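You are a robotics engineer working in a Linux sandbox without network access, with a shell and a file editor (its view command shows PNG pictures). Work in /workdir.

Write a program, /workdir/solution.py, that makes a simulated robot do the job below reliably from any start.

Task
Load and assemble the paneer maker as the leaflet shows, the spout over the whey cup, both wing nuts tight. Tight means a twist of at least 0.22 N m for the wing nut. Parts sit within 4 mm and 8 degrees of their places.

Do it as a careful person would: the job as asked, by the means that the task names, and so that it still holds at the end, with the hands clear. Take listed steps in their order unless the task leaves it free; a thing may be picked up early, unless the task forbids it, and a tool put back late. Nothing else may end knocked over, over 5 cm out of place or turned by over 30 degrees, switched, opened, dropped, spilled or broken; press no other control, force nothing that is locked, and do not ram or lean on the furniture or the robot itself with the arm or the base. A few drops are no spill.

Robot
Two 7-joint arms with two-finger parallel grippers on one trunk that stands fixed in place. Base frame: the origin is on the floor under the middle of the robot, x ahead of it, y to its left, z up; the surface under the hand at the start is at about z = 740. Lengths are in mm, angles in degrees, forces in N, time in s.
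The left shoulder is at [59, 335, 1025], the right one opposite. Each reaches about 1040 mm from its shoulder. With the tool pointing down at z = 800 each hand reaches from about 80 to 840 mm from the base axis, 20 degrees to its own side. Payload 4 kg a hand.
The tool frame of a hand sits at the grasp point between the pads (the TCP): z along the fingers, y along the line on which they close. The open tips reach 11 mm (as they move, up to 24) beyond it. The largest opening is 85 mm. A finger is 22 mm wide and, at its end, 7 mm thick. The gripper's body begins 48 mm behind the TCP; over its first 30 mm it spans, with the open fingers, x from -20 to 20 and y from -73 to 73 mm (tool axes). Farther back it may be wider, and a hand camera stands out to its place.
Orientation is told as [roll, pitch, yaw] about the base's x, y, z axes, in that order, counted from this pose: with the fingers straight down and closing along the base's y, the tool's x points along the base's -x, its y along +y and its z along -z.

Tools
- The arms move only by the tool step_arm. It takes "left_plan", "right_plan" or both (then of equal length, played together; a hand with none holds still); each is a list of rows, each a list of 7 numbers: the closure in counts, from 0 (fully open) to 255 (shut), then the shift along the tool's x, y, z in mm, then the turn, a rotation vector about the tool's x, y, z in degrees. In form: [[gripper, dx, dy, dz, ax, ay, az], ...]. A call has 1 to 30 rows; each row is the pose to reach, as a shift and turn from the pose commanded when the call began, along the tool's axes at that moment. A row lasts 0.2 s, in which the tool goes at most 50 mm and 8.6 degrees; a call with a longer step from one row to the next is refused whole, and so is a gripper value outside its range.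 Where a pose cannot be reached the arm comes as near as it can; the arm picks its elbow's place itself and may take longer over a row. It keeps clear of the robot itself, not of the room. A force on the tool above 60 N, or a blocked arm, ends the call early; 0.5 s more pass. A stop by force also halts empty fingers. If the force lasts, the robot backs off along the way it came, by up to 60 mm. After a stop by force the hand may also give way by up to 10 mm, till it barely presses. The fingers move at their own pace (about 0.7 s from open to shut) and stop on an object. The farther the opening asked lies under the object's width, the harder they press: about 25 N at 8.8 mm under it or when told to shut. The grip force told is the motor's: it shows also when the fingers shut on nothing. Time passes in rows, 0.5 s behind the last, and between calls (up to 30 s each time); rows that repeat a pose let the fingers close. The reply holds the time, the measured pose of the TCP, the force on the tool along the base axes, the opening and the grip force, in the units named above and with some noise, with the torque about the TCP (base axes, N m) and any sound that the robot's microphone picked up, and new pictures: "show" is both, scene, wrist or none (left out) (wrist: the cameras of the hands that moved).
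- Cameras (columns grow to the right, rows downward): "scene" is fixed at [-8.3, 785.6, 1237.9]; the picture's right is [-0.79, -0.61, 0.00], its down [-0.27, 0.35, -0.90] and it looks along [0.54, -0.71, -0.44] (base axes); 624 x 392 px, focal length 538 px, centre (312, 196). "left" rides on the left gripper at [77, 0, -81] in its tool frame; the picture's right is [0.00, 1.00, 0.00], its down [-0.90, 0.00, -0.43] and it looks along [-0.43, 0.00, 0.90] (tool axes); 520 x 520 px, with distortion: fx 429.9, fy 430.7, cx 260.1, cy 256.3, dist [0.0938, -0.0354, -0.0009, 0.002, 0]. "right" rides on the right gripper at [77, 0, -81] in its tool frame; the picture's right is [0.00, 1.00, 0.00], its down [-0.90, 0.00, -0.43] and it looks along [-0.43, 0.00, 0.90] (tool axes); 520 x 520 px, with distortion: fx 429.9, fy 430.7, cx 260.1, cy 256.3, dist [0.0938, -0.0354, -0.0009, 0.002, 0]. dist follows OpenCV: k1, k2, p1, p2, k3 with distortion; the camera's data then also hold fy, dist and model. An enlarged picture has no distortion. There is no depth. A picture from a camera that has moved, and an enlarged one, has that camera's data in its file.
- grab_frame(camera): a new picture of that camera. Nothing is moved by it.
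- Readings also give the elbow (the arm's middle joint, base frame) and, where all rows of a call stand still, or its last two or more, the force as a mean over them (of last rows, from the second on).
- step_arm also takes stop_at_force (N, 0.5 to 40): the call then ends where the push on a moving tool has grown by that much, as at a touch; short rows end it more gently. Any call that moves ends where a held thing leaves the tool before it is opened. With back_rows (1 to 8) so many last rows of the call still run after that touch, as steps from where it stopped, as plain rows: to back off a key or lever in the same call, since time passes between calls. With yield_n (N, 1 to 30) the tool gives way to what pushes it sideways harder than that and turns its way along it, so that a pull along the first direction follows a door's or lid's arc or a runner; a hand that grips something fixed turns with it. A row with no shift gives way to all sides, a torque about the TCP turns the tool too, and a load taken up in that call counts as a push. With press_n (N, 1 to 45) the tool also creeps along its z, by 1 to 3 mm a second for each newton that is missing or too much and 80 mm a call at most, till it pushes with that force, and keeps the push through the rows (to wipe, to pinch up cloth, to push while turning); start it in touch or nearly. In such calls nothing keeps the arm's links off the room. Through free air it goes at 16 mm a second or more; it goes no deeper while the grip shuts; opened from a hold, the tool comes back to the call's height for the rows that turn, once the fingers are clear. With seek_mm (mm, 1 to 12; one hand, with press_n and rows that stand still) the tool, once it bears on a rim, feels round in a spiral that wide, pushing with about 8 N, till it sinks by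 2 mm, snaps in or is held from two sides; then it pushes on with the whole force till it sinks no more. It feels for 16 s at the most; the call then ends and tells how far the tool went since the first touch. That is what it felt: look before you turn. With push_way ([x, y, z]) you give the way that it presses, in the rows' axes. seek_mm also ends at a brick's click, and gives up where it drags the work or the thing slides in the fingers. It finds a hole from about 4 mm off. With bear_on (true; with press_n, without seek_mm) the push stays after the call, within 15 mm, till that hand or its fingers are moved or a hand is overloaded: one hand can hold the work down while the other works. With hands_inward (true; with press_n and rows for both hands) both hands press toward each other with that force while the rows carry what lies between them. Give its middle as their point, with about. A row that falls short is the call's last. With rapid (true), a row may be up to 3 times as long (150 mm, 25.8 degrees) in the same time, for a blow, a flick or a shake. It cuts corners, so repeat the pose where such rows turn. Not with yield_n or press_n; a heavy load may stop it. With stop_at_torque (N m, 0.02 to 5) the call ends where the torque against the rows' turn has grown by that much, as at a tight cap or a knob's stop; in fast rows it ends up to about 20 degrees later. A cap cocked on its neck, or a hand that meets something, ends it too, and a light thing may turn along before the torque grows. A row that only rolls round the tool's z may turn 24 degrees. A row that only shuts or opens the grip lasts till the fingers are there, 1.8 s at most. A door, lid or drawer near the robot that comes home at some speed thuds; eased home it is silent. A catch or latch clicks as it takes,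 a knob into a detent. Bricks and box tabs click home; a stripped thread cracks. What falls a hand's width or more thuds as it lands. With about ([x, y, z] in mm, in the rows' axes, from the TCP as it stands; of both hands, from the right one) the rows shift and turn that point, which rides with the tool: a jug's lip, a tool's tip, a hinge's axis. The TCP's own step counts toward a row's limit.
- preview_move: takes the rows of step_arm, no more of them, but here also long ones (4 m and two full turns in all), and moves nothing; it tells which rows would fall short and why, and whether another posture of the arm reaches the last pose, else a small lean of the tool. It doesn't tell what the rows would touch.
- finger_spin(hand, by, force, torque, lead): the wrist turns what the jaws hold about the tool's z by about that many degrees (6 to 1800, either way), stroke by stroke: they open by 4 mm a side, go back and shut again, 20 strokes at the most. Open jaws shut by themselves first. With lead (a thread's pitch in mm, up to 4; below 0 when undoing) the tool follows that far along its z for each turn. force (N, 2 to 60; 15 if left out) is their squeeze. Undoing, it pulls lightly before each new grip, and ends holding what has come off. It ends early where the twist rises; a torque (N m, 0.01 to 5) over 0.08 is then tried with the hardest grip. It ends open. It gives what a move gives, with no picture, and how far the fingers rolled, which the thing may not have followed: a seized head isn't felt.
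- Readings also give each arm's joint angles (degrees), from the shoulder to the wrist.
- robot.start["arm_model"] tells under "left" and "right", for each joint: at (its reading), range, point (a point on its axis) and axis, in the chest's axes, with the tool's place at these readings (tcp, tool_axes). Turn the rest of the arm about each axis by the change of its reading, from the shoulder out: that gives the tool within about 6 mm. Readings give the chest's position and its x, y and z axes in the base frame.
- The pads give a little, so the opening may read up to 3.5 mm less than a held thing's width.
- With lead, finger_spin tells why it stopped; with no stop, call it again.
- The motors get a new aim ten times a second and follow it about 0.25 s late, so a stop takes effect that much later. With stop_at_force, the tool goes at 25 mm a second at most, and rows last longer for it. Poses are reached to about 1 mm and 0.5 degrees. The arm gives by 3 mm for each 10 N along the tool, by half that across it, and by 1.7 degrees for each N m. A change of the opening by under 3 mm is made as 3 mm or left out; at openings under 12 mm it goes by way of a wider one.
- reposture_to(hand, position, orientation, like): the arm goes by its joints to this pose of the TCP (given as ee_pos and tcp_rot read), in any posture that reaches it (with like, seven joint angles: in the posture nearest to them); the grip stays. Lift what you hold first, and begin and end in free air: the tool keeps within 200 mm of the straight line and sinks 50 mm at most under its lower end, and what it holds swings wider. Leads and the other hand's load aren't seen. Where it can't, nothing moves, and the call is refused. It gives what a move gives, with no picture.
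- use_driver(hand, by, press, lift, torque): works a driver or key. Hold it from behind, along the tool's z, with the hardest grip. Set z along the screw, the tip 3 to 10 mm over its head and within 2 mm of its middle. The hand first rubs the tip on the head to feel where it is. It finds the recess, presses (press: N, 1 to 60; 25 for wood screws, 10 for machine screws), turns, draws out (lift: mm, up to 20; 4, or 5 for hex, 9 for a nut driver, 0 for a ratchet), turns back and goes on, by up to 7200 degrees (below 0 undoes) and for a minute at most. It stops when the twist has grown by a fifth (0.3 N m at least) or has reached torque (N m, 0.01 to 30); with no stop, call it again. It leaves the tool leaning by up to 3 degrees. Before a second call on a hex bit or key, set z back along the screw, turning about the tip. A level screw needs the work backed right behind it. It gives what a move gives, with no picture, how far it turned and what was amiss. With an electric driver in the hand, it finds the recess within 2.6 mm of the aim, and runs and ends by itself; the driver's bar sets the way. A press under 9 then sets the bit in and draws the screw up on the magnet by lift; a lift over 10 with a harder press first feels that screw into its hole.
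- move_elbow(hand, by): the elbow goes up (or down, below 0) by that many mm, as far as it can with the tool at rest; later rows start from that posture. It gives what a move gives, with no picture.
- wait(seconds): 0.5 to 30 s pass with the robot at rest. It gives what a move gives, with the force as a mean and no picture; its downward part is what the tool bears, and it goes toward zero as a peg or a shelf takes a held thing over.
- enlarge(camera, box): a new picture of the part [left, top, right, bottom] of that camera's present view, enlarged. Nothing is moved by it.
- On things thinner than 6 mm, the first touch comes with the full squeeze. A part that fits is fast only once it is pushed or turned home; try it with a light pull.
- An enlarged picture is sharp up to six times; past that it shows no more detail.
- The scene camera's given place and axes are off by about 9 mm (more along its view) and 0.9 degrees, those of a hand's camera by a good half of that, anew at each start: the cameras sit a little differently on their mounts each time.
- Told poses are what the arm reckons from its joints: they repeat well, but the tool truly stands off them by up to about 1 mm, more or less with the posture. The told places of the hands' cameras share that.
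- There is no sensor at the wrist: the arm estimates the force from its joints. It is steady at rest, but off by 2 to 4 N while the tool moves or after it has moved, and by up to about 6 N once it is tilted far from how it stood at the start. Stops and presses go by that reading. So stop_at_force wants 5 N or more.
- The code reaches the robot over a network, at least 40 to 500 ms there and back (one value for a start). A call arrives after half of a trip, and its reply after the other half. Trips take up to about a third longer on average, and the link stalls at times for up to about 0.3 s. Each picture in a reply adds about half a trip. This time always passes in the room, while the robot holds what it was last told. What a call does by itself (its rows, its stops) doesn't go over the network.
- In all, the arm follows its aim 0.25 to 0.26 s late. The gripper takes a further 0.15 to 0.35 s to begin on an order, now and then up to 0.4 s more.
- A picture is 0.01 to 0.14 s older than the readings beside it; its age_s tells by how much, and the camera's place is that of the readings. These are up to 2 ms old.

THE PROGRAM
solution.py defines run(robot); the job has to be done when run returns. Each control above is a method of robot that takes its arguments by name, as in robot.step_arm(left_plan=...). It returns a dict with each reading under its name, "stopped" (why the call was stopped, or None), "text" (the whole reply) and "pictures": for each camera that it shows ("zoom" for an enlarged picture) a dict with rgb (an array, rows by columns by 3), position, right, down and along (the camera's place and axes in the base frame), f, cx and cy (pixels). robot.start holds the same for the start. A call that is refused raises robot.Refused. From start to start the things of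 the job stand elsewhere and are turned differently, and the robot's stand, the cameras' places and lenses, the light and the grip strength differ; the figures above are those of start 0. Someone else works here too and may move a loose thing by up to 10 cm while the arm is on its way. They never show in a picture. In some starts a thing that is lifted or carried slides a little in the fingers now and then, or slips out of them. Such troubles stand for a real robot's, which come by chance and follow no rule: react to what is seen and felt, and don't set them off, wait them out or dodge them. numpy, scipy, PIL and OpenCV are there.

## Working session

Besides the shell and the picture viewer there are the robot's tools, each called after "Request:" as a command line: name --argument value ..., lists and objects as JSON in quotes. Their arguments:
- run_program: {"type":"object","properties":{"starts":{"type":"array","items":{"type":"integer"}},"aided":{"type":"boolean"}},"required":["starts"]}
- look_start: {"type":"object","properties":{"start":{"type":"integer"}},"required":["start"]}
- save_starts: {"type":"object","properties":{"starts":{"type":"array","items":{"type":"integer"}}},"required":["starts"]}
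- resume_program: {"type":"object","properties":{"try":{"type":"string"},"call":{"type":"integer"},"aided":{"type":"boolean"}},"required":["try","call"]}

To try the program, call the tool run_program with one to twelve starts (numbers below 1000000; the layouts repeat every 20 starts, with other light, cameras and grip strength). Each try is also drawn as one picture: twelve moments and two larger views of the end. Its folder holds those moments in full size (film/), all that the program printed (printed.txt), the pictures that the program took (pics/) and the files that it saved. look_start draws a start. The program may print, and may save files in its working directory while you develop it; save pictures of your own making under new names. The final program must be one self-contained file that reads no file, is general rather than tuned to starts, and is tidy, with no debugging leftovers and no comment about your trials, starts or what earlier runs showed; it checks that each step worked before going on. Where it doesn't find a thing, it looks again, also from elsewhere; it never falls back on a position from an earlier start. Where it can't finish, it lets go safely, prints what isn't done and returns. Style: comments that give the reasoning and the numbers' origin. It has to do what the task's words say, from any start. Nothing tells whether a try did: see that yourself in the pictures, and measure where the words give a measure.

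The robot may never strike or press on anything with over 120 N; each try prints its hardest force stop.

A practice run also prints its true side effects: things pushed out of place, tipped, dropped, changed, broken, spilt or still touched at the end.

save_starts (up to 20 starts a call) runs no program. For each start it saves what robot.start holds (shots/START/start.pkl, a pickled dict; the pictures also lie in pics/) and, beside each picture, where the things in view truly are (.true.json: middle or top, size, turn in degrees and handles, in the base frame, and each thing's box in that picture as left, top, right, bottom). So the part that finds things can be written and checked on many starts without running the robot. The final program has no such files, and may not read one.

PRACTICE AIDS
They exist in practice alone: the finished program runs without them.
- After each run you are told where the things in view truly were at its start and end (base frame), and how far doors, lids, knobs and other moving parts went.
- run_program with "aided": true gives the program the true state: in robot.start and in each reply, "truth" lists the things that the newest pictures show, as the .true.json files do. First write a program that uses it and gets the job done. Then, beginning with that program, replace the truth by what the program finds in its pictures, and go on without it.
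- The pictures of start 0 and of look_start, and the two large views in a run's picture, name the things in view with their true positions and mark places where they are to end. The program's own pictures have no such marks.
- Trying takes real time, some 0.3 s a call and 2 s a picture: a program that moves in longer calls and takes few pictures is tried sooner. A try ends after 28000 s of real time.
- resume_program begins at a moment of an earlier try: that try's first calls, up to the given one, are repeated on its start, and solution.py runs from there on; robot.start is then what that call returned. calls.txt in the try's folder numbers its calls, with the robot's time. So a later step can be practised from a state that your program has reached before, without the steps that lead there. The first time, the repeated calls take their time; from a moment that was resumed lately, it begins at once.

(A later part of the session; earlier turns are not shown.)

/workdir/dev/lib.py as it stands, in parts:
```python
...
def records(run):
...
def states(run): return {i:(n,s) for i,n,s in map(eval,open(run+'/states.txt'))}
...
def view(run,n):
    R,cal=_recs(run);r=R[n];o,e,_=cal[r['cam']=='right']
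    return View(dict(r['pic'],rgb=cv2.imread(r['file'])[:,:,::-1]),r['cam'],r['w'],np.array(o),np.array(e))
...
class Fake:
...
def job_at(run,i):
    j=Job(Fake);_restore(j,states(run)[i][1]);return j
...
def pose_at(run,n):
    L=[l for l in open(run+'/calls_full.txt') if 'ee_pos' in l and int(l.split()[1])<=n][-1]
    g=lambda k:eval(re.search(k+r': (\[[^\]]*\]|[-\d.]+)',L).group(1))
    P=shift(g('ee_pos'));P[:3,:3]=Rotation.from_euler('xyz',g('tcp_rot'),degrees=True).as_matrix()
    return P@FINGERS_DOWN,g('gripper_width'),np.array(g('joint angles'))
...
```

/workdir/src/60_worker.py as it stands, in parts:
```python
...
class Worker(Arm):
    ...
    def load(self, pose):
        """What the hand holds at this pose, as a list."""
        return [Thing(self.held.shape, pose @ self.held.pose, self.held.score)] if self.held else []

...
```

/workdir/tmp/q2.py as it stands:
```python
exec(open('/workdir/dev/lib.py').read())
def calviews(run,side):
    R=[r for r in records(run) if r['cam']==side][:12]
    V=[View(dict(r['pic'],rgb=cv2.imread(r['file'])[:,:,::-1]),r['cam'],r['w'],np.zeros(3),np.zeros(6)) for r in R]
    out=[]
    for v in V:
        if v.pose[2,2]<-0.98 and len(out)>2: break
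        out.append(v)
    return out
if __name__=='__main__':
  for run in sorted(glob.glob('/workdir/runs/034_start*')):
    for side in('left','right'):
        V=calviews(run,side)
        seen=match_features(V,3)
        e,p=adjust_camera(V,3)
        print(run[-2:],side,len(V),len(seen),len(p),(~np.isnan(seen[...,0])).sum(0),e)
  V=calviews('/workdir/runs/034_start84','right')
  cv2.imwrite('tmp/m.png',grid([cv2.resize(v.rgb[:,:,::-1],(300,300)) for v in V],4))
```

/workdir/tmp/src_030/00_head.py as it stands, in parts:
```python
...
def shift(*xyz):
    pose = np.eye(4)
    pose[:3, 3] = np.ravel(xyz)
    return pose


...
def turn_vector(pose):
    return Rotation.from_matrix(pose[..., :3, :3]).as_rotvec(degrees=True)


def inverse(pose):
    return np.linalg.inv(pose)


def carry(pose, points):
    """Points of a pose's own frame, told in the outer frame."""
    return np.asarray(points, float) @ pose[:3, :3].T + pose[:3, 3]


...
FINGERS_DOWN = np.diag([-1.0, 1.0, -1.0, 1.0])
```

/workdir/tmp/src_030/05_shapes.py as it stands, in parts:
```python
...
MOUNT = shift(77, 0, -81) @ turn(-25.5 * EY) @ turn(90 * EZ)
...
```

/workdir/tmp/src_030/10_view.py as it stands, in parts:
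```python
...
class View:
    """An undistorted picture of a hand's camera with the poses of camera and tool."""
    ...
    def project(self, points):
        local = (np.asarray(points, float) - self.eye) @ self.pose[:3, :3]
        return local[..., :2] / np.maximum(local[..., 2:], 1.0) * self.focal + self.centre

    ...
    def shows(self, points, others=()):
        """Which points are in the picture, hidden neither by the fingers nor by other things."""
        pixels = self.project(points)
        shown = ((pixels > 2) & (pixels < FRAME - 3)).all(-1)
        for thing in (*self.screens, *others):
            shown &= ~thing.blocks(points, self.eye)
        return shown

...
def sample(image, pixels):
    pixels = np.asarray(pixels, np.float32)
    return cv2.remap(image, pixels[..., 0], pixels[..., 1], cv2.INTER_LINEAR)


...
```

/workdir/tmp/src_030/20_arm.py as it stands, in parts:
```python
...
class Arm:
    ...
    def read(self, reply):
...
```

```bash
cd /workdir && export OMP_NUM_THREADS=1 OPENBLAS_NUM_THREADS=1 && cat runs/034_start84/pics/000_right.json; echo; cat $(ls runs/034_start84/pics/*zoom.json | sed -n 16p); echo; grep -n "MOUNT" src/*.py | cut -c1-170; cat > tmp/q1.py <<'E'
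__name__='x'
exec(open('/workdir/tmp/q2.py').read())
print(Fake.start.keys(), Fake.start['pictures']['right'].keys()); print(Fake.start['text'][:1500])
def P_of(s,side):
    P=shift(s[side+'_ee_pos']);P[:3,:3]=Rotation.from_euler('xyz',s[side+'_tcp_rot'],degrees=True).as_matrix();return P@FINGERS_DOWN
for f in sorted(glob.glob('shots/*/start.pkl'),key=lambda f:int(f.split('/')[1])):
    s=pickle.load(open(f,'rb'));o=[]
    for side in('left','right'):
        T=np.eye(4);T[:3]=np.column_stack([s['pictures'][side][k] for k in ("right", "down", "along", "position")])
        d=inverse(P_of(s,side)@MOUNT)@T;o+=[d[:3,3].round(1),turn_vector(d)]
    print(f.split('/')[1],*o)
E
python tmp/q1.py
```

```text
{"position": [376.8, -93.2, 1154.8], "right": [0.0001, 1.0, -0.0014], "down": [0.9028, 0.0005, 0.4299], "along": [0.4299, -0.0014, -0.9028], "f": 429.9, "cx": 260.1, "cy": 256.3, "fy": 430.7, "dist": [0.0938, -0.0354, -0.0009, 0.002, 0], "model": "radial", "age_s": 0.049}
{"position": [799.4, -105.2, 1202.3], "right": [0.6581, -0.7469, -0.0962], "down": [-0.6845, -0.5401, -0.4897], "along": [0.3138, 0.3881, -0.8666], "f": 442.0, "cx": 260.9, "cy": 256.0, "age_s": 0.044}
src/05_shapes.py:205:MOUNT = shift(77, 0, -81) @ turn(-25.5 * EY) @ turn(90 * EZ)
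src/05_shapes.py:236:                 box((-16, 16), (-16, 16), (-28, 3), MOUNT),    # camera
src/10_view.py:9:    local = carry(inverse(tool @ MOUNT), points)
src/10_view.py:22:        self.tool = self.told @ inverse(MOUNT)
src/20_arm.py:202:        camera = self.pose @ MOUNT @ shift(self.camera_error[:3]) @ turn(self.camera_error[3:])
src/30_calib.py:11:    return camera @ inverse(MOUNT)
src/50_plan.py:96:        slant = angle_between((pose @ MOUNT - goal)[:3, 3], EZ)
src/60_worker.py:251:            hidden = min(np.any([~in_frame(pose, top), *(screen.blocks(top, (pose @ MOUNT)[:3, 3]) for screen in screens)], 0).mean()
src/60_worker.py:256:            return min(angle_between((pose @ MOUNT)[:3, 3] - top.mean(0), EZ) for top in tops)
dict_keys(['stopped', 'text', 't', 'left_ee_pos', 'left_tcp_rot', 'left_wrist_force', 'left_ft_torque', 'left_gripper_width', 'left_gripper_force', 'left_joint angles', 'left_elbow', 'right_ee_pos', 'right_tcp_rot', 'right_wrist_force', 'right_ft_torque', 'right_gripper_width', 'right_gripper_force', 'right_joint angles', 'right_elbow', 'chest position', 'chest axes', 'pictures', 'arm_model']) dict_keys(['position', 'right', 'down', 'along', 'f', 'cx', 'cy', 'fy', 'dist', 'model', 'age_s', 'rgb'])
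t: 0.0
left_ee_pos: [429.9, 161.5, 1085.9]
left_tcp_rot: [0.0, 0.1, -0.1]
left_wrist_force: [0.0, 0.0, 0.0]
left_ft_torque: [0.0, 0.0, 0.0]
left_gripper_width: 85.2
left_gripper_force: 0.1
left_joint angles: [-8.9, 18.5, -46.6, 83.0, 13.3, 84.3, 142.5]
left_elbow: [186.0, 357.1, 1424.9]
right_ee_pos: [428.4, -167.5, 1055.8]
right_tcp_rot: [0.0, 0.0, 0.0]
right_wrist_force: [0.0, 0.0, 0.0]
right_ft_torque: [0.0, 0.0, 0.0]
right_gripper_width: 85.2
right_gripper_force: 0.1
right_joint angles: [-9.4, 18.4, -45.2, 88.4, 13.2, 78.6, 143.1]
right_elbow: [186.2, -358.0, 1426.1]
chest position: [-0.0, 0.1, 1024.8]
chest axes: [[1.0, 0.0004, 0.0], [-0.0004, 1.0, 0.0], [0.0, 0.0, 1.0]]
0 [ 0.8  0.6 -0.7] [-0.06 -0.07 -0.06] [0.5 0.7 0.9] [-0.06 -0.08 -0.07]
1 [ 0.4 -0.1 -1. ] [ 0.07  0.06 -0.07] [ 0.9 -0.4  0.4] [ 0.04  0.09 -0.06]
2 [ 0.1  1.1 -0.7] [ 0.03 -0.05  0.  ] [0.1 0.8 0.9] [ 0.02 -0.01 -0.06]
3 [ 0.2 -0.1 -1. ] [-0.05 -0.09 -0.05] [ 0.9 -0.5  0.2] [ 0.03 -0.05  0.03]
4 [ 0.5  0.1 -0.9] [ 0.01 -0.06 -0.1 ] [ 0.4 -0.3 -0. ] [-0.03 -0.09 -0.09]
5 [-0.3  0.7 -0.6] [-0.02 -0.08  0.05] [-0.9  0.5  0.4] [-0.03 -0.07  0.04]
6 [ 0.1 -0.  -1.1] [-0.01 -0.01 -0.02] [ 0.2 -0.6  0.1] [-0.02 -0.05 -0.02]
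7 [ 0.2  0.2 -0.9] [ 0.04 -0.07  0.04] [ 0.9 -0.1  0.3] [ 0.04 -0.04 -0.02]
8 [-0.3 -0.1 -1. ] [-0.13  0.05  0.06] [-1.  -0.8 -0.2] [-0.1   0.09  0.08]
9 [-0.  -0.1 -1. ] [ 0.06  0.08 -0.04] [ 0.4 -0.5  0.1] [ 0.01  0.05 -0.05]
10 [-0.6  0.8 -0.7] [-0.04 -0.04  0.  ] [-0.5 -0.6  0.4] [-0.05 -0.09  0.05]
11 [ 0.1 -0.  -1.1] [-0.06 -0.11  0.1 ] [ 0.4 -0.3 -0.1] [-0.04 -0.02  0.05]
12 [ 0.   0.9 -0.9] [0.09 0.06 0.07] [-0.2  0.5  0.7] [0.03 0.01 0.02]
13 [-0.1  0.9 -0.6] [-0.03 -0.02 -0.03] [-0.8  0.3  0.6] [-0.05  0.01 -0.1 ]
14 [ 0.   1.3 -0.6] [-0.06  0.05  0.06] [-0.7  0.8  1.3] [-0.02  0.    0.04]
15 [0.6 0.3 0. ] [-0.06  0.02 -0.04] [0.9 0.1 0.2] [ 0.02  0.07 -0.1 ]
16 [ 0.9  0.4 -0.6] [ 0.08 -0.08  0.13] [0.4 0.8 0.6] [ 0.07 -0.02  0.1 ]
17 [-0.2  0.7 -0.3] [-0.01 -0.02  0.02] [-0.7  0.1  0.5] [ 0.02 -0.   -0.03]
18 [ 0.6  0.  -1.2] [-0.03 -0.07 -0.06] [ 0.5 -0.6 -0.1] [ 0.04 -0.02 -0.02]
19 [-0.3  0.9  2. ] [ 0.03 -0.04 -0.07] [-1.1 -0.2  0.4] [ 0.07 -0.03 -0.03]
```

Request:
save_starts --starts '[84]'

```text
shots/84: start.pkl, pics/000_scene.true.json, pics/000_right.true.json, pics/000_left.true.json
```

```bash
cd /workdir && export OMP_NUM_THREADS=1 OPENBLAS_NUM_THREADS=1 && python tmp/q1.py | tail -1; cat > tmp/q3.py <<'E'
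__name__='x'
exec(open('/workdir/tmp/q2.py').read())
done=set()
for run in sorted(glob.glob('/workdir/runs/0*_start*')):
    if not os.path.exists(run+'/states.txt') or not os.path.exists(run+'/views.pkl'): continue
    k=run.split('start')[1]
    try:
        S=states(run)
        if 0 not in S or k in done: continue
        o=[]
        for i,side in enumerate(('left','right')):
            R=[r for r in records(run) if r['cam']==side][:12]
            D=[];M=[]
            for r in R:
                v=View(dict(r['pic'],rgb=np.zeros((2,2,3))),side,85,np.zeros(3),np.zeros(6))
                D.append(v.tool[:3,3]-pose_at(run,r['n'])[0][:3,3]);M.append(v.told[:3,2])
            A=np.vstack([np.column_stack([np.eye(3),m]) for m in M]);x=np.linalg.lstsq(A,np.ravel(D),rcond=None)[0]
            x8=np.linalg.lstsq(A[:24],np.ravel(D)[:24],rcond=None)[0]
            o+=[side[0],x[:3].round(1),'m %.1f (8: %.1f) res %.2f ez %.1f |'%(x[3],x8[3],(A@x-np.ravel(D)).std(),S[0][1]['cal'][i][1][2])]
        done.add(k);print(k,*o)
    except Exception as e: pass
E
python tmp/q3.py | grep -v count
```

```text
84 [ 0.2  0.8 -0.6] [-0.   -0.05  0.06] [0.2 0.9 7. ] [ 0.04 -0.08 -0.03]
0 l [0.2 0.5 0.9] m 0.0 (8: 0.2) res 0.26 ez -7.8 | r [ 1.   0.1 -0.6] m -0.1 (8: -0.1) res 0.30 ez 5.2 |
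14 l [0.6 0.1 1. ] m -0.0 (8: -0.3) res 0.18 ez -2.2 | r [ 1.  -0.5 -0.8] m -0.2 (8: -0.5) res 0.31 ez 4.7 |
3 l [-0.6  0.   0.8] m -0.2 (8: -0.5) res 0.27 ez 3.7 | r [-1.   0.6 -0.4] m 0.1 (8: -0.1) res 0.23 ez -3.9 |
4 l [-0.6 -0.1  0.7] m -0.1 (8: 0.1) res 0.20 ez 7.4 | r [-0.5  0.5 -0.1] m 0.1 (8: 0.5) res 0.33 ez -3.9 |
20 l [-0.1 -0.3  0.8] m 0.0 (8: -0.1) res 0.21 ez 0.5 | r [-0.4 -0.6 -0.1] m 0.0 (8: 0.1) res 0.18 ez 3.4 |
21 l [ 0.2 -0.4  0.5] m -0.4 (8: -0.1) res 0.26 ez 4.1 | r [-0.7 -0.6 -0.6] m -0.1 (8: 0.1) res 0.36 ez 4.6 |
24 l [ 0.2 -0.4  0.7] m -0.2 (8: 0.2) res 0.27 ez -4.7 | r [-0.2 -1.  -1. ] m -0.5 (8: -0.2) res 0.30 ez 1.4 |
26 l [-0.7  0.4  1. ] m -0.0 (8: -0.0) res 0.27 ez -5.2 | r [-0.5  0.8 -0.6] m 0.1 (8: 0.3) res 0.31 ez -1.8 |
27 l [0.4 0.1 1.1] m 0.1 (8: -0.3) res 0.39 ez 2.9 | r [ 0.4 -0.3 -0.1] m 0.1 (8: 0.0) res 0.24 ez -6.8 |
28 l [-0.7 -0.   0.9] m -0.0 (8: -0.1) res 0.26 ez 5.1 | r [-1.   0.6 -0.8] m -0.2 (8: -0.2) res 0.23 ez -8.7 |
32 l [-0.4  0.2  0.7] m -0.1 (8: -0.1) res 0.29 ez 13.6 | r [-0.4  0.6 -0.4] m 0.1 (8: 0.1) res 0.29 ez 1.4 |
33 l [-0.3 -0.4  0.8] m -0.0 (8: -0.1) res 0.21 ez 0.4 | r [-0.5 -0.7 -0.5] m -0.3 (8: -0.1) res 0.27 ez 8.4 |
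36 l [-0.2  0.4  0.7] m -0.1 (8: -0.2) res 0.21 ez -1.0 | r [ 0.1  0.6 -0.2] m 0.2 (8: 0.4) res 0.23 ez -7.2 |
37 l [-0.2 -0.6  1.1] m 2.5 (8: 2.6) res 0.17 ez -13.2 | r [-0.9 -1.  -0.5] m 0.1 (8: 0.4) res 0.28 ez 0.8 |
41 l [-0.4 -0.3  0.7] m -0.1 (8: -0.1) res 0.24 ez -4.1 | r [-1.  -0.1 -0.3] m 0.1 (8: 0.2) res 0.21 ez -1.5 |
44 l [-0.5  0.5  0.9] m 0.1 (8: 0.0) res 0.26 ez -11.5 | r [ 0.   0.8 -0.4] m 0.0 (8: 0.2) res 0.25 ez 1.1 |
45 l [-0.3 -0.6  0.9] m -0.1 (8: -0.0) res 0.23 ez 0.4 | r [-1.2 -0.7 -0.6] m 0.0 (8: -0.1) res 0.19 ez -4.5 |
46 l [-0.2 -0.4  0.8] m 0.1 (8: 0.3) res 0.23 ez -6.8 | r [-0.6 -0.7 -0.3] m -0.0 (8: 0.0) res 0.24 ez 5.9 |
47 l [-0.4  0.4  0.7] m -0.0 (8: -0.0) res 0.17 ez 5.8 | r [-0.1  0.8 -0.1] m 0.2 (8: -0.1) res 0.19 ez -5.4 |
52 l [-0.5  0.5  0.9] m 0.0 (8: 0.0) res 0.28 ez -1.7 | r [-0.3  0.8 -0.5] m -0.2 (8: -0.2) res 0.25 ez -2.2 |
55 l [-0.8  0.2  1. ] m -0.1 (8: -0.3) res 0.23 ez 10.6 | r [-0.7  0.8 -0.3] m 0.2 (8: 0.1) res 0.18 ez 3.1 |
56 l [ 0.3 -0.4  0.8] m -0.2 (8: -0.1) res 0.24 ez 11.7 | r [-0.2 -1.  -0.4] m 0.1 (8: 0.0) res 0.27 ez -3.9 |
57 l [ 0.2 -0.6  0.9] m 0.0 (8: 0.1) res 0.22 ez -7.9 | r [-0.1 -1.2 -0.1] m 0.3 (8: 0.4) res 0.29 ez -0.1 |
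58 l [-0.5  0.4  0.8] m -0.1 (8: -0.1) res 0.20 ez 2.1 | r [-0.2  0.9 -0.6] m -0.1 (8: 0.4) res 0.26 ez -1.3 |
62 l [0.2 0.1 0.9] m 0.1 (8: 0.2) res 0.21 ez -2.6 | r [ 0.4 -0.1 -0.2] m 0.2 (8: 0.1) res 0.23 ez -6.1 |
63 l [-0.5  0.3  0.7] m -0.2 (8: 0.1) res 0.24 ez 0.1 | r [-0.2  1.  -0.5] m -0.1 (8: 0.0) res 0.28 ez 7.1 |
64 l [ 0.4 -0.4  0.9] m -0.2 (8: -0.2) res 0.16 ez 6.8 | r [ 0.  -1.2 -0.6] m 0.0 (8: 0.1) res 0.22 ez 6.7 |
65 l [ 0.4 -0.3  0.9] m -0.2 (8: -0.5) res 0.18 ez -2.9 | r [ 0.3 -1.1 -0.6] m 0.1 (8: -0.1) res 0.22 ez 4.7 |
66 l [ 0.6 -0.5  0.8] m -0.2 (8: -0.2) res 0.33 ez 11.5 | r [ 0.  -1.  -0.4] m 0.2 (8: 0.2) res 0.36 ez 6.3 |
69 l [-0.1  0.8  0.9] m -0.2 (8: 0.2) res 0.29 ez -2.0 | r [ 0.4  1.  -0.4] m 0.2 (8: 0.4) res 0.38 ez 5.5 |
70 l [0.2 0.3 0.8] m 0.1 (8: 0.2) res 0.30 ez 6.1 | r [ 0.7  0.1 -0.4] m -0.2 (8: 0.5) res 0.29 ez -3.2 |
75 l [0.4 0.  0.8] m -0.0 (8: -0.2) res 0.28 ez 15.0 | r [ 0.5 -0.6 -0.4] m -0.1 (8: 0.2) res 0.26 ez -0.3 |
77 l [0.3 0.3 1. ] m 0.1 (8: 0.1) res 0.32 ez -7.1 | r [ 0.5 -0.1 -0.1] m 0.3 (8: 0.1) res 0.29 ez 1.6 |
78 l [-0.2  0.8  1.1] m -0.0 (8: 0.1) res 0.20 ez 6.1 | r [ 0.4  1.  -0.6] m 0.0 (8: 0.2) res 0.27 ez -1.6 |
80 l [-0.8 -0.2  0.8] m 0.6 (8: 0.6) res 0.27 ez -13.2 | r [-0.9  0.3 -0.5] m -0.2 (8: -0.3) res 0.20 ez 12.9 |
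81 l [0.1 0.4 0.6] m -0.2 (8: -0.1) res 0.20 ez 2.6 | r [ 0.4  0.3 -0.4] m 0.1 (8: 0.1) res 0.24 ez -0.4 |
84 l [0.3 0.2 0.8] m -0.1 (8: -0.4) res 0.26 ez -6.2 | r [ 0.8 -0.2 -0.6] m 6.1 (8: 6.3) res 0.27 ez -18.2 |
87 l [-0.4 -0.3  0.8] m -0.1 (8: -0.1) res 0.27 ez 23.9 | r [-1.2 -0.5 -0.3] m 0.1 (8: -0.0) res 0.30 ez 6.2 |
88 l [-0.   0.6  1. ] m 0.0 (8: 0.3) res 0.24 ez 15.6 | r [ 0.7  0.7 -0.8] m -0.3 (8: 0.2) res 0.24 ez 1.5 |
91 l [-0.4 -0.3  0.8] m 0.0 (8: -0.0) res 0.27 ez 3.8 | r [-1.  -0.3 -0. ] m 0.3 (8: 0.3) res 0.20 ez 12.5 |
93 l [-0.5  0.1  0.7] m -0.4 (8: -0.2) res 0.30 ez -0.6 | r [-0.9  0.6 -0.3] m -0.0 (8: 0.1) res 0.18 ez 5.5 |
94 l [ 0.5 -0.   0.8] m -0.2 (8: -0.2) res 0.21 ez 14.1 | r [ 0.5 -0.6 -0.8] m -0.2 (8: -0.1) res 0.23 ez 7.5 |
99 l [0.2 0.5 0.9] m 0.1 (8: 0.4) res 0.40 ez 10.9 | r [ 0.5 -0.1 -0.3] m 0.0 (8: 0.5) res 0.23 ez -7.7 |
```

```bash
cd /workdir && export OMP_NUM_THREADS=1 OPENBLAS_NUM_THREADS=1 && cat > tmp/q3.py <<'E'
__name__='x'
exec(open('/workdir/tmp/q2.py').read())
done=set();rows=[]
G=np.dstack(np.meshgrid(np.linspace(-210,210,70),np.linspace(10,300,50))).reshape(-1,2);G=np.c_[G,np.zeros(len(G))]
def plane(t,xr,yr,z): 
    g=np.dstack(np.meshgrid(np.linspace(-xr,xr,30),np.linspace(-yr,yr,30))).reshape(-1,2);return carry(t.pose,np.c_[g,np.full(len(g),z)])
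for run in sorted(glob.glob('/workdir/runs/0*_start*'))[::-1]:
    if not os.path.exists(run+'/states.txt') or not os.path.exists(run+'/views.pkl'): continue
    k=run.split('start')[1]
    try:
        S=states(run)
        if 0 not in S or k in done: continue
        j=job_at(run,0);b=j.bench
    except Exception as e: continue
    done.add(k)
    for i,side in enumerate(('left','right')):
        R=[r for r in records(run) if r['cam']==side][:12]
        V=[view(run,r['n']) for r in R]
        P=carry(b.leaflet.pose,G)
        px=np.vstack([sample(v.rgb,v.project(P)[None])[0][v.shows(P)] for v in V[:8]]).astype(float)
        out=[]
        for t,xr,yr,z in((b.base,100,90,20),(b.boards[i],130,115,10)):
            Q=plane(t,xr,yr,z);out.append(np.median(np.vstack([sample(v.tints,v.project(Q)[None])[0][v.shows(Q)] for v in V[8:]]),0)[:2])
        rows.append((int(k),i,px,out))
pickle.dump(rows,open('tmp/cast.pkl','wb'))
E
python tmp/q3.py | grep -v count; cat > tmp/q1.py <<'E'
import pickle,numpy as np
np.set_printoptions(suppress=True,precision=2,linewidth=170)
rows=pickle.load(open('tmp/cast.pkl','rb'))
def tint(px): l=np.log(px+8);return np.c_[l[:,0]-l[:,1],l[:,2]-l[:,1]]
E=dict(none=lambda px:np.zeros(2),
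 median=lambda px:np.median(tint(px),0),
 unsat=lambda px:np.median(tint(px[px.max(1)<250]),0),
 unsat235=lambda px:np.median(tint(px[px.max(1)<235]),0),
 mean=lambda px:tint(px).mean(0),
 dark=lambda px:np.median(tint(px[px[:,1]<np.percentile(px[:,1],35)]),0),
 mid=lambda px:np.median(tint(px[(px[:,1]<np.percentile(px[:,1],45))&(px[:,1]>np.percentile(px[:,1],20))]),0))
s=np.array([r[1] for r in rows]);O=np.array([r[3] for r in rows])
print(len(rows),'sat share',np.percentile([(r[2].max(1)>=250).mean() for r in rows],[0,25,50,75,100]))
for n,f in E.items():
    c=np.array([f(r[2]) for r in rows]);D=O-c[:,None]
    print(n,'mean',c.mean(0),'sd',c.std(0),'| base',D[:,0].std(0),'green',D[s==0,1].std(0),'wood',D[s==1,1].std(0),'wood min',(D[s==1,1]+c.mean(0)).min(0),(D[s==1,1]+c.mean(0)).max(0))
E
python tmp/q1.py
```

```text
86 sat share [0.   0.   0.05 0.18 0.7 ]
none mean [0. 0.] sd [0. 0.] | base [0.05 0.11] green [0.03 0.03] wood [0.03 0.05] wood min [ 0.14 -0.44] [ 0.28 -0.17]
median mean [ 0.04 -0.09] sd [0.03 0.03] | base [0.04 0.1 ] green [0.02 0.01] wood [0.01 0.03] wood min [ 0.21 -0.4 ] [ 0.26 -0.19]
unsat mean [ 0.04 -0.09] sd [0.03 0.03] | base [0.04 0.1 ] green [0.02 0.01] wood [0.01 0.03] wood min [ 0.15 -0.4 ] [ 0.24 -0.19]
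unsat235 mean [ 0.05 -0.1 ] sd [0.03 0.04] | base [0.05 0.11] green [0.02 0.02] wood [0.02 0.04] wood min [ 0.12 -0.41] [ 0.24 -0.19]
mean mean [ 0.06 -0.14] sd [0.03 0.03] | base [0.05 0.11] green [0.02 0.01] wood [0.01 0.03] wood min [ 0.2  -0.38] [ 0.24 -0.19]
dark mean [ 0.1  -0.18] sd [0.04 0.05] | base [0.05 0.11] green [0.03 0.02] wood [0.01 0.04] wood min [ 0.19 -0.39] [ 0.25 -0.19]
mid mean [ 0.05 -0.1 ] sd [0.03 0.03] | base [0.04 0.1 ] green [0.02 0.01] wood [0.01 0.03] wood min [ 0.21 -0.39] [ 0.24 -0.19]
```

```bash
cd /workdir && python tmp/row.py 260 1060 034_88:506 034_88:516 034_88:529 034_88:545; tmp/calls.sh 034_start88 507 526 | cut -c1-230; sed -n '/^def way_out/,$p' src/50_plan.py; sed -n '/def drag/,/^    def [a-ce-z]/p' src/60_worker.py
```

```text
507 r1 g255 0  [366.5 -369.6 869.9] F [1.3 -1.2 -2.4] T [0.16 0.41 0.07] w 0.0 g 20.0 
508 r6 g255 -17  [329.1 -358.1 790.4] F [0.2 0.6 -3.5] T [0.18 0.43 0.21] w 0.0 g 19.6 
509 r8 g255 -0  [328.9 -358.4 777.6] F [0.8 0.0 1.6] T [0.1 0.39 0.3] w 0.0 g 19.6 
510 r23 g255 -0  [309.6 -342.7 780.4] F [1.3 -10.8 11.1] T [0.36 0.49 0.04] w 0.0 g 19.6 
511 r5 g255 0  [308.6 -338.2 801.8] F [0.8 -1.8 -4.0] T [0.39 0.57 -0.15] w 0.0 g 19.9 
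512 r4 g255 -9  [342.3 -318.1 866.0] F [0.0 -0.9 -2.4] T [0.12 0.18 -0.02] w 0.0 g 20.0 
513 r1 g0 0  [342.2 -318.2 865.8] F [0.0 -0.9 -2.4] T [0.11 0.18 -0.02] w 84.7 g 0.0 
515 r10 g0 -57  [307.9 -280.3 865.5] F [1.2 -2.1 -1.5] T [0.39 0.26 -0.04] w 84.7 g 0.0 
517 r1 g255 0  [308.0 -280.4 865.5] F [1.3 -2.1 -1.5] T [0.39 0.27 -0.04] w 0.0 g 22.0 
518 r23 g255 129  [324.9 -353.5 857.4] F [1.3 -0.2 -1.8] T [0.2 0.63 0.34] w 0.0 g 22.2 
519 r3 g255 0  [325.1 -353.8 792.9] F [1.3 -1.0 0.4] T [0.06 0.34 0.14] w 0.0 g 22.1 
520 r8 g255 0  [325.7 -353.8 779.1] F [1.6 -1.8 1.8] T [0.23 0.24 0.17] w 0.0 g 21.3 
521 r19 g255 -0  [308.5 -348.8 785.2] F [7.4 -1.8 11.2] T [0.52 0.61 0.17] w 0.0 g 16.5 
522 r5 g255 -0  [305.0 -348.1 804.9] F [1.6 -1.1 -2.7] T [0.26 0.6 0.03] w 0.0 g 21.5 
523 r10 g255 7  [358.4 -379.9 849.2] F [2.2 -0.7 -1.2] T [0.32 0.48 0.24] w 0.0 g 21.6 
524 r1 g0 0  [358.5 -379.8 849.5] F [2.1 -0.6 -1.2] T [0.32 0.47 0.24] w 84.7 g 0.1 
526 r9 g0 0  [358.3 -380.5 1110.6] F [0.5 -0.9 -2.4] T [0.08 0.28 0.03] w 84.7 g 0.1 
def way_out(bench, part, place):
    """A level way along which a part can slide to its place, or else into the open; None if there is none."""
    others = bench.things(part)

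    def gap_at(way):
        return Thing(part.shape, shift(way + 3 * EZ) @ part.pose).gap(others)      # lifted off what it lies on

    def free(way):
        return (bench.on_table(part.middle + way - 18 * EX)
                and min(map(gap_at, spaced(0 * way, way, 4))) > min(gap_at(0 * way), 0) - 1)

    def hemmed_in(way):      # the share of the room that the hand needs which is taken, and a little for the way
        return (np.min([other.distance(funnel + way) for other in others], 0) < 1).mean() + length(way) / 1000

    home = (bench.goal(place) - part.pose)[:3, 3]
    if abs(home[2]) < 2.5 and length(home) < 25 and free(home):
        return home * [1, 1, 0]
    funnel = np.vstack([(part.shape.radius + out) * level(range(0, 360, 10)) + (*part.middle[:2], part.skin[:, 2].min() + up)
                        for out, up in ((2, 5), (12, 5), (22, 30), (50, 70), (50, 125))])
    ways = sorted(np.vstack([far * level(range(0, 360, 15)) for far in (10, 20, 35, 50)]), key=hemmed_in)
    way = next(filter(free, ways), None)
    return way if way is not None and hemmed_in(way) < hemmed_in(0 * way) else None


def plan_drag(worker, part, way):
    """The cheapest way for a hand to press on a part's top and slide it so far; None if there is none."""
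    top = min(part.skin, key=lambda point: length((point - part.middle)[:2]) - 4 * point[2])
    poses = shift(top) @ np.array([lean @ spin for lean in leaning((0, 1), (15, 8), (30, 12), (45, 12)) for spin in ALL_ROUND[::3]])
    poses = poses @ FINGERS_DOWN @ shift(0, 0, -tip_reach(0))
    cost, start = easiest(worker, poses, [shift(way) @ poses, shift(0, 0, 25) @ poses],
                          lambda pose: worker.reluctance(pose) + max(crowding(worker, shift(step) @ pose, part, 0, 0.0)
                                                                     for step in spaced(0 * way, way, 12)), np.inf)
    return None if start is None else Plan(cost, worker, None, None, None, start, 0.0, shift(way) @ start)


def as_it_lies(part):
    """The pose of a part that keeps its tilt, rests over the origin and has its top toward the robot."""
    pose = turn((180 - heading(part.pose[:, 2])) * EZ) @ shift(-part.middle) @ part.pose
    return shift(0, 0, -carry(pose, part.shape.skin)[:, 2].min()) @ pose
    def drag(self, part, plan):
        """Slide a part along, with the shut fingertips pressed on its top."""
        way = (plan.release - plan.grasp)[:3, 3]
        self.missed.append(plan.grasp)
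        self.set_opening(0)
        self.travel(shift(0, 0, 15) @ plan.grasp)
        self.feel_to(between(self.aim, plan.grasp, 2))
        end = shift(way + unit(way)) @ self.aim      # arm and fingers give by a millimetre
        self.play([self.aim] * 4 + between(self.aim, end, 1.5), press_n=TOUCH, push_way=(-self.aim[2, :3]).tolist())
        self.move(shift(0, 0, 25) @ self.aim, 6)
        self.aim = self.pose      # the press has changed the commanded height
        part.pose = shift(way) @ part.pose

    def measure_hold(self, view):
```

View /workdir/tmp/m.png

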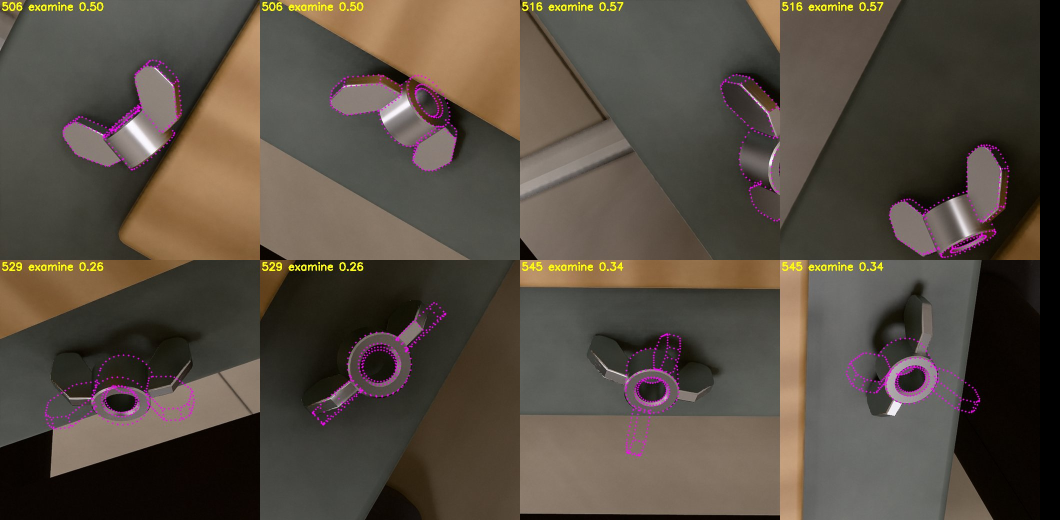

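```bash
cd /workdir && sed -n '1,/^def way_out/p' src/50_plan.py; cat src/40_bench.py
```

```text
# ---------------------------------------------------------------- how to take hold

class Grip:
    """How a kind of part is held. width: across the jaws. top: the height of the gripped faces' upper end.
    bites: how far the tips reach down these faces, the best first. spots: where on the part, with a cost.
    asides: where along the pads. press: by how much less than the width the jaws are asked to shut;
    from 9 mm on they use their full force."""

    def __init__(self, width, top, bites, spots=((0, np.eye(4)),), most_lean=150, asides=(0, 7, -7), press=11, soft=False):
        self.width, self.top, self.bites, self.spots = width, top, bites, spots
        self.most_lean, self.asides, self.soft, self.ask = most_lean, asides, soft, max(0, width - press)

    def styles(self):
        """(cost, tool pose in the part's frame), cheapest first. The hand may lean about the line on which
        the jaws close; a thin part is then taken near the pads' lower corner."""
        styles = []
        for (cost, spot), (rank, bite), lean, aside in itertools.product(
                self.spots, enumerate(self.bites), LEANS[np.abs(LEANS) <= self.most_lean], self.asides):
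            beyond = max(bite / 2, 4 * (abs(lean) > 50))      # from the side, the tips must pass the part's middle
            pose = (spot @ shift(0, 0, self.top - bite / 2) @ turn(lean * EY) @ FINGERS_DOWN
                    @ shift(aside, 0, beyond - tip_reach(self.width)))
            styles.append((cost + 0.8 * rank + abs(aside) / 12 + min((lean / 25) ** 2, abs(lean) / 21), pose))
        return sorted(styles, key=lambda style: style[0])


LEANS = np.r_[-150:-30:15, -30:30:10, 30:151:15]
GRIPS = {
    CUP: Grip(41, 24.5, (14, 10)),
    # The dish is wider than the jaws open, so they pinch its wall, away from the spout.
    DISH: Grip(3.6, 15.5, (10, 7.5), [(0, turn(a * EZ) @ shift(0, 43.8, 0) @ flip)
                                      for a in range(-150, 151, 15) for flip in EITHER_WAY], most_lean=20),
    DISC: Grip(53.6, 8, (6.5, 5, 3.5)),
    # Curd gives about 0.6 N for each millimetre and is spoilt from 7 N, so 5 mm hold it and do it no harm.
    CAKE: Grip(51.6, 15.5, (11.5, 10, 8), press=5, soft=True),
    HOOP: Grip(62, 62, (20, 12)),
    FOLLOWER: Grip(50, 36, (12, 8)),
    BAR: Grip(32, 14, (12, 9.5, 7), [(abs(x) / 25, shift(x, 0, 0)) for x in (0, 20, -20, 40, -40)], most_lean=60),
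    SEAT: Grip(26, 8, (6.5, 5, 3.5)),
    SPRING: Grip(18, 30, (16, 12)),
    WASHER: Grip(23, 5, (3.8, 2.8)),
    NUT: Grip(39.6, 19.7, (13.5, 11, 8.5), [(0, turn(90 * EZ))])}      # by the ends of its wings
# Grips that only serve to lay a part elsewhere, the surest first. A lying nut tips onto one wing, which leaves a
# finger no room, so it is taken by its ends: best so deep that a pad sits squarely between the wings, else
# by its hub's rim. A bar that stands on its edge is taken by its broad faces.
NUT_ENDS = [(0, shift(0, 0, 8.5) @ turn(90 * EX) @ flip) for flip in EITHER_WAY]
SIDE_GRIPS = {NUT: [Grip(17, HUB_RADIUS, (13, 12), NUT_ENDS, most_lean=20, asides=(0,), press=4),
                    Grip(16.5, HUB_RADIUS, (12, 9, 5), NUT_ENDS, most_lean=60, press=8)],
              BAR: [Grip(14, 16, (20,), [(0, shift(0, 0, 7) @ turn(90 * EX))], most_lean=30)]}
# Ways to come at a part: a cost, how far each finger stands off, and how askew the jaws are. They right the part.
APPROACHES = (0, 6.0, [0]), (1.5, 3.0, [0]), (3, 4.0, [6, -6])
ROUGH_APPROACHES = *APPROACHES, (5, 5.0, [14, -14]), (7, 6.0, [24, -24])

BACK_OFF = 42.0       # the hand waits and looks so far short of a grasp
LOOK_HEIGHT = 22.0    # from so far above its entry, a held part no longer hides the post under it
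RELEASE = 1.5         # each finger opens so far to let go


def crowding(worker, pose, part, width, sweep):
    """A cost for how near the hand comes to other things while it holds a part; infinite where it touches."""
    bench = worker.bench
    slack = 2.0 * (part is worker.held)      # the plan's margins are there to be used once the part is in hand
    tips = Thing(fingers(width, sweep), pose)
    under = tips.gap(bench.firm)
    if under + slack < 0.4:
        return np.inf
    beside = tips.gap([other for other in bench.loose if other is not part])
    above = min(thing.gap(bench.things(part)) for thing in (Thing(hand_body(width + 2 * sweep), pose), worker.forearm(pose)))
    if beside < 1 or above + slack < 4:
        return np.inf
    return 2 * (ramp(under, 0.4, -1.6) + ramp(beside, 10, 1) + ramp(above, 14, 2))


def easiest(worker, poses, passes, more_cost, limit):
    """(cost, pose) for the cheapest of these tool poses, if under the limit. The hand has to reach the
    poses that it passes on its way to each, too."""
    strain = np.max([worker.strain(some) for some in (poses, *passes)], 0)
    best = np.inf, None
    for index in np.argsort(strain):
        if strain[index] + 0.1 >= min(best[0], limit):
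            break
        cost = strain[index] + more_cost(poses[index])
        if cost < min(best[0], limit):
            best = cost, poses[index]
    return best


def plan_release(worker, part, grip, style, place, limit=np.inf):
    """(cost, tool pose) for setting a part down at a place when it is held in this style."""
    goal = worker.bench.goal(place)
    poses = goal @ place.spins @ style

    def more_cost(pose):      # the flatter the camera looks, the less it tells about where the place is
        slant = angle_between((pose @ MOUNT - goal)[:3, 3], EZ)
        return 3 * ramp(slant, 45, 90) * place.on_base + crowding(worker, pose, part, grip.width, RELEASE)

    return easiest(worker, poses, [shift(0, 0, place.entry + LOOK_HEIGHT) @ poses], more_cost, limit)


def right_way_up(part):
    """The part, told with its z upward if both of its ends are alike."""
    if part.shape.either_end_up and part.pose[2, 2] < 0:
        part.pose = part.pose @ turned_about(part.shape.middle, 180 * EX)
    return part


Plan = collections.namedtuple("Plan", "cost worker place grip style grasp sweep release")


def plan_transfer(worker, part, grip, place):
    """The cheapest way for a hand to take a part to a place in one grip; None if there is none.
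    With no place, any way to get hold of the part will do."""
    kind = part.shape
    # Heights from different pictures disagree by a millimetre, so plan with the part right on its support.
    sink = np.clip(part.gap(worker.bench.firm), -3, 3)
    twins = shift(0, 0, -sink) @ part.pose @ kind.twins
    if kind.either_end_up and tilt_of(part.pose) > 60:
        twins = np.vstack([twins, twins @ turned_about(kind.middle, 180 * EX)])
    pinch = (tip_reach(grip.width) - 3) * EZ
    best, limit = None, np.inf
    for cost, style in grip.styles:
        for penalty, sweep, skews in APPROACHES if place else ROUGH_APPROACHES:
            poses = np.vstack([twins @ style @ turned_about(pinch, skew * EX) for skew in skews])
            poses = poses[poses[:, 2, 2] < -0.45]
            if cost + penalty >= limit or not len(poses):
                continue
            taking, grasp = easiest(worker, poses, [poses @ shift(0, 0, -BACK_OFF), shift(0, 0, BACK_OFF) @ poses],
                                    lambda pose: penalty + worker.reluctance(pose) + crowding(worker, pose, part, grip.width, sweep),
                                    limit - cost)
            if grasp is not None:
                putting, release = plan_release(worker, part, grip, style, place, limit - cost - taking) if place else (0, grasp)
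                if release is not None:
                    best = Plan(cost + taking + putting, worker, place, grip, style, shift(0, 0, sink) @ grasp, sweep, release)
                    limit = best.cost - 0.3      # only a clearly better way is worth more search
                break
    return best


def way_out(bench, part, place):


# ---------------------------------------------------------------- what goes where

class Place:
    """Where something is to sit: its pose on the base, or on the table if it is only put aside.
    entry: how far above that pose it comes free. guides: the places of the things that it is centred on.
    spins: the turns about z that do not matter."""

    def __init__(self, kind, at, height, entry=0, guides=(), spins=ALL_ROUND, frame=None):
        self.kind, self.pose, self.entry = kind, shift(*at, height), entry
        self.guides, self.spins, self.on_base = guides, spins, frame is None
        if not self.on_base:
            self.pose = frame @ self.pose

    @property
    def on_post(self):
        return any(guide.kind is POST_TIP for guide in self.guides)


# Features of the base that are sharper to see than its rounded wood.
AT_RING = Place(RING, RING_AT, SLAB_TOP)
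AT_PINS = Place(PINS, PEDESTAL_AT, PEDESTAL_TOP)
AT_TIPS = [Place(POST_TIP, at, POST_TOP) for at in POSTS_AT]


def leaflet_steps():
    """The places in the leaflet's order. The heights add up from the parts' thicknesses."""
    def on_posts(kind, height):
        return [Place(kind, at, height, POST_TOP - height, [tip]) for at, tip in zip(POSTS_AT, AT_TIPS)]

    cup = Place(CUP, RING_AT, SLAB_TOP + 2.5, 4, [AT_RING])
    dish = Place(DISH, PEDESTAL_AT, PEDESTAL_TOP, 8.5, [AT_PINS], ONE_WAY)      # unturned, the spout is over the cup
    first = Place(DISC, PEDESTAL_AT, 53.5, 12, [dish, AT_PINS])
    second = Place(DISC, PEDESTAL_AT, 77.5, 2, [first])
    hoop = Place(HOOP, PEDESTAL_AT, 53.5, 48, [first, second])      # it clears the discs by just 0.9 mm
    return [cup, dish, first, Place(CAKE, PEDESTAL_AT, 61.5, 4, [first]),
            second, Place(CAKE, PEDESTAL_AT, 85.5, 2, [first, second]),
            hoop, Place(FOLLOWER, PEDESTAL_AT, 101.5, 14, [hoop]),
            Place(BAR, PEDESTAL_AT, SHOULDER_TOP, POST_TOP - SHOULDER_TOP, AT_TIPS, EITHER_WAY),
            *on_posts(SEAT, 152), *on_posts(SPRING, 160), *on_posts(WASHER, 190),
            *on_posts(NUT, POST_TOP - 9)]      # a nut slides 9 mm onto its post before the thread begins


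PLACES = leaflet_steps()


class Bench:
    """What stands on the table, as last seen."""

    def __init__(self):
        self.leaflet = self.base = None
        self.boards = []
        # A wall stands at the table's right end. Till its place is known, the arm keeps near its shoulder's line.
        self.wall = Thing(WALL, shift(0, -SHOULDER[1] - 180, 0))
        self.marks = {}       # the base's features, by their places
        self.fitted = {}      # the part at each place that is done
        self.loose = []       # the other parts
        self.doubts = []      # sightings that a close look did not bear out
        self.searched = []    # spots that have been searched since a part was last taken

    @property
    def firm(self):
        return [thing for thing in (TABLE_TOP, *self.boards, self.leaflet, self.base, *self.fitted.values()) if thing]

    def things(self, but=None):
        return [thing for thing in (*self.firm, *self.loose) if thing is not but]

    def blockers(self, but=None):
        """The things that can hide others."""
        return [thing for thing in self.things(but) if thing not in (TABLE_TOP, *self.boards)]

    def place_wall(self):
        """The table ends 205 mm beyond the spring board; 20 mm of that are kept as a margin."""
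        self.wall.pose = self.boards[1].pose @ shift(0, -SPRING_BOARD.half_size[1] - 185, -TABLE)

    def on_table(self, points):
        """The table's front edge is 55 mm before the spring board; beyond it is a cluttered floor."""
        return carry(inverse(self.boards[1].pose), points)[..., 0] > -SPRING_BOARD.half_size[0] - 55

    def floors(self):
        """The heights at which a part can lie, each with a test for points 8 mm over it: the table with its
        boards, the base's slab and pedestal, and the top of what is stacked there."""
        def on_base(points):
            return np.min([thing.distance(points) for thing in (self.base, *stack)], 0) < 14

        stack = [part for place, part in self.fitted.items() if length(place.pose[:2, 3] - PEDESTAL_AT) < 1]
        heights = [TABLE + SLAB_TOP, TABLE + PEDESTAL_TOP + 2] + [part.skin[:, 2].max() for part in stack[-1:]]
        return [(TABLE + 6, self.on_table)] + [(height, on_base) for height in heights]

    def guides(self, place):
        return [(self.marks | self.fitted).get(guide) or Thing(guide.kind, self.goal(guide)) for guide in place.guides]

    def goal(self, place):
        if not place.on_base:
            return place.pose
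        goal = self.base.pose @ place.pose
        if place.guides:
            goal[:2, 3] = np.mean([guide.pose[:2, 3] for guide in self.guides(place)], 0)
        return goal

    def move_base(self, base):
        for thing in (*self.marks.values(), *self.fitted.values()):
            thing.pose = base.pose @ inverse(self.base.pose) @ thing.pose
        self.base = base

    def sits(self, place, part):
        """The task allows 4 mm and 8 degrees. Some of that is left for the error of measuring, and more
        for what the hoop has to go over."""
        off = inverse(self.goal(place)) @ part.pose
        turned = tilt_of(off) if place.spins is ALL_ROUND else np.linalg.norm(turn_vector(off @ place.spins), axis=1).min()
        aside = length(off[:2, 3]) * (1.5 if part.shape in (DISC, CAKE) else 1)
        return part.score > SEEN and max(aside, length(off[:3, 3])) < 3.2 and turned < 6.5

    def count_as_fitted(self, place, part):
        """A fitted part lies flat on what is under it, so only its place in plan view is taken from pictures."""
        pose = shift(*part.pose[:2, 3], self.goal(place)[2, 3]) @ turn(heading(part.pose[:, 0]) * EZ)
        self.fitted[place] = Thing(part.shape, shift((part.middle - carry(pose, part.shape.middle)) * [1, 1, 0]) @ pose, part.score)

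    def wanted(self, kind):
        """How many parts of a kind are not yet fitted."""
        return kind.count - sum(part.shape is kind for part in self.fitted.values())

    def take_stock(self, found):
        """Keep the likeliest of the known and the newly found loose parts, one to a spot."""
        def girth(part):
            return part.shape.half_size[:2].min()

        def same_spot(one, other):
            if BAR in (one.shape, other.shape) or other in self.fitted.values():
                return one.gap([other]) < -3 or length(one.middle - other.middle) < 6
            return length((one.middle - other.middle)[:2]) < 0.7 * (girth(one) + girth(other))

        for part in found:
            part.score *= 0.6 ** sum(doubt.shape is part.shape and same_spot(doubt, part) for doubt in self.doubts)
        candidates, self.loose = sorted(found + self.loose, key=lambda part: -part.score), []
        for part in candidates:
            if (part.score > GLIMPSED and sum(other.shape is part.shape for other in self.loose) < self.wanted(part.shape)
                    and not any(same_spot(part, other) for other in (*self.loose, *self.fitted.values()))
                    and abs(part.gap(self.firm)) < 9):      # it has to lie on something
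                self.loose.append(part)

    def roomy_first(self, part, poses, spins, near):
        """Places at those poses that leave room round a part: the roomy ones first, and of those the nearest."""
        spots = [Place(part.shape, (0, 0), 0, 2, spins=spins, frame=pose) for pose in poses]
        room = {spot: Thing(part.shape, spot.pose).gap(self.blockers(part)) for spot in spots}
        return sorted((spot for spot in spots if room[spot] > 8),
                      key=lambda spot: length(spot.pose[:3, 3] - near) + 300 * ramp(room[spot], FAR, 8))

    def free_spots(self, part, near, lying=None):
        """Places on the boards for a part: upright, or else lying at the given pose over the board."""
        kind = part.shape
        x, y = CURD_BOARD.half_size[:2] - 5 - (kind.half_size[1::-1] if kind is BAR else kind.radius)
        rest, spins = (turn(90 * EZ), kind.twins if kind is BAR else ALL_ROUND) if lying is None else (lying, ONE_WAY)
        poses = [board.pose @ shift(*at, BOARD_THICKNESS) @ rest
                 for board in self.boards for at in itertools.product(spaced(-x, x, 30), spaced(-y, y, 30))]
        return self.roomy_first(part, poses, spins, near)

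    def edge_spots(self, nut, near):
        """Places where a lying nut has a wing's end out over a board's edge. With the hub 14 mm from the edge,
        it rolls by 22 degrees till that wing rests on it."""
        x, y = CURD_BOARD.half_size[:2]
        poses = [board.pose @ turn(side * EZ) @ shift(along, edge - 14, BOARD_THICKNESS + HUB_RADIUS)
                 @ turn(68 * EX) @ end @ turn(90 * EY) @ shift(-NUT.middle)
                 for board in self.boards for side, edge in ((0, y), (90, x), (180, y), (270, x))
                 for along in range(-90, 91, 45) for end in EITHER_WAY]
        return self.roomy_first(nut, poses, EITHER_WAY, near)
```

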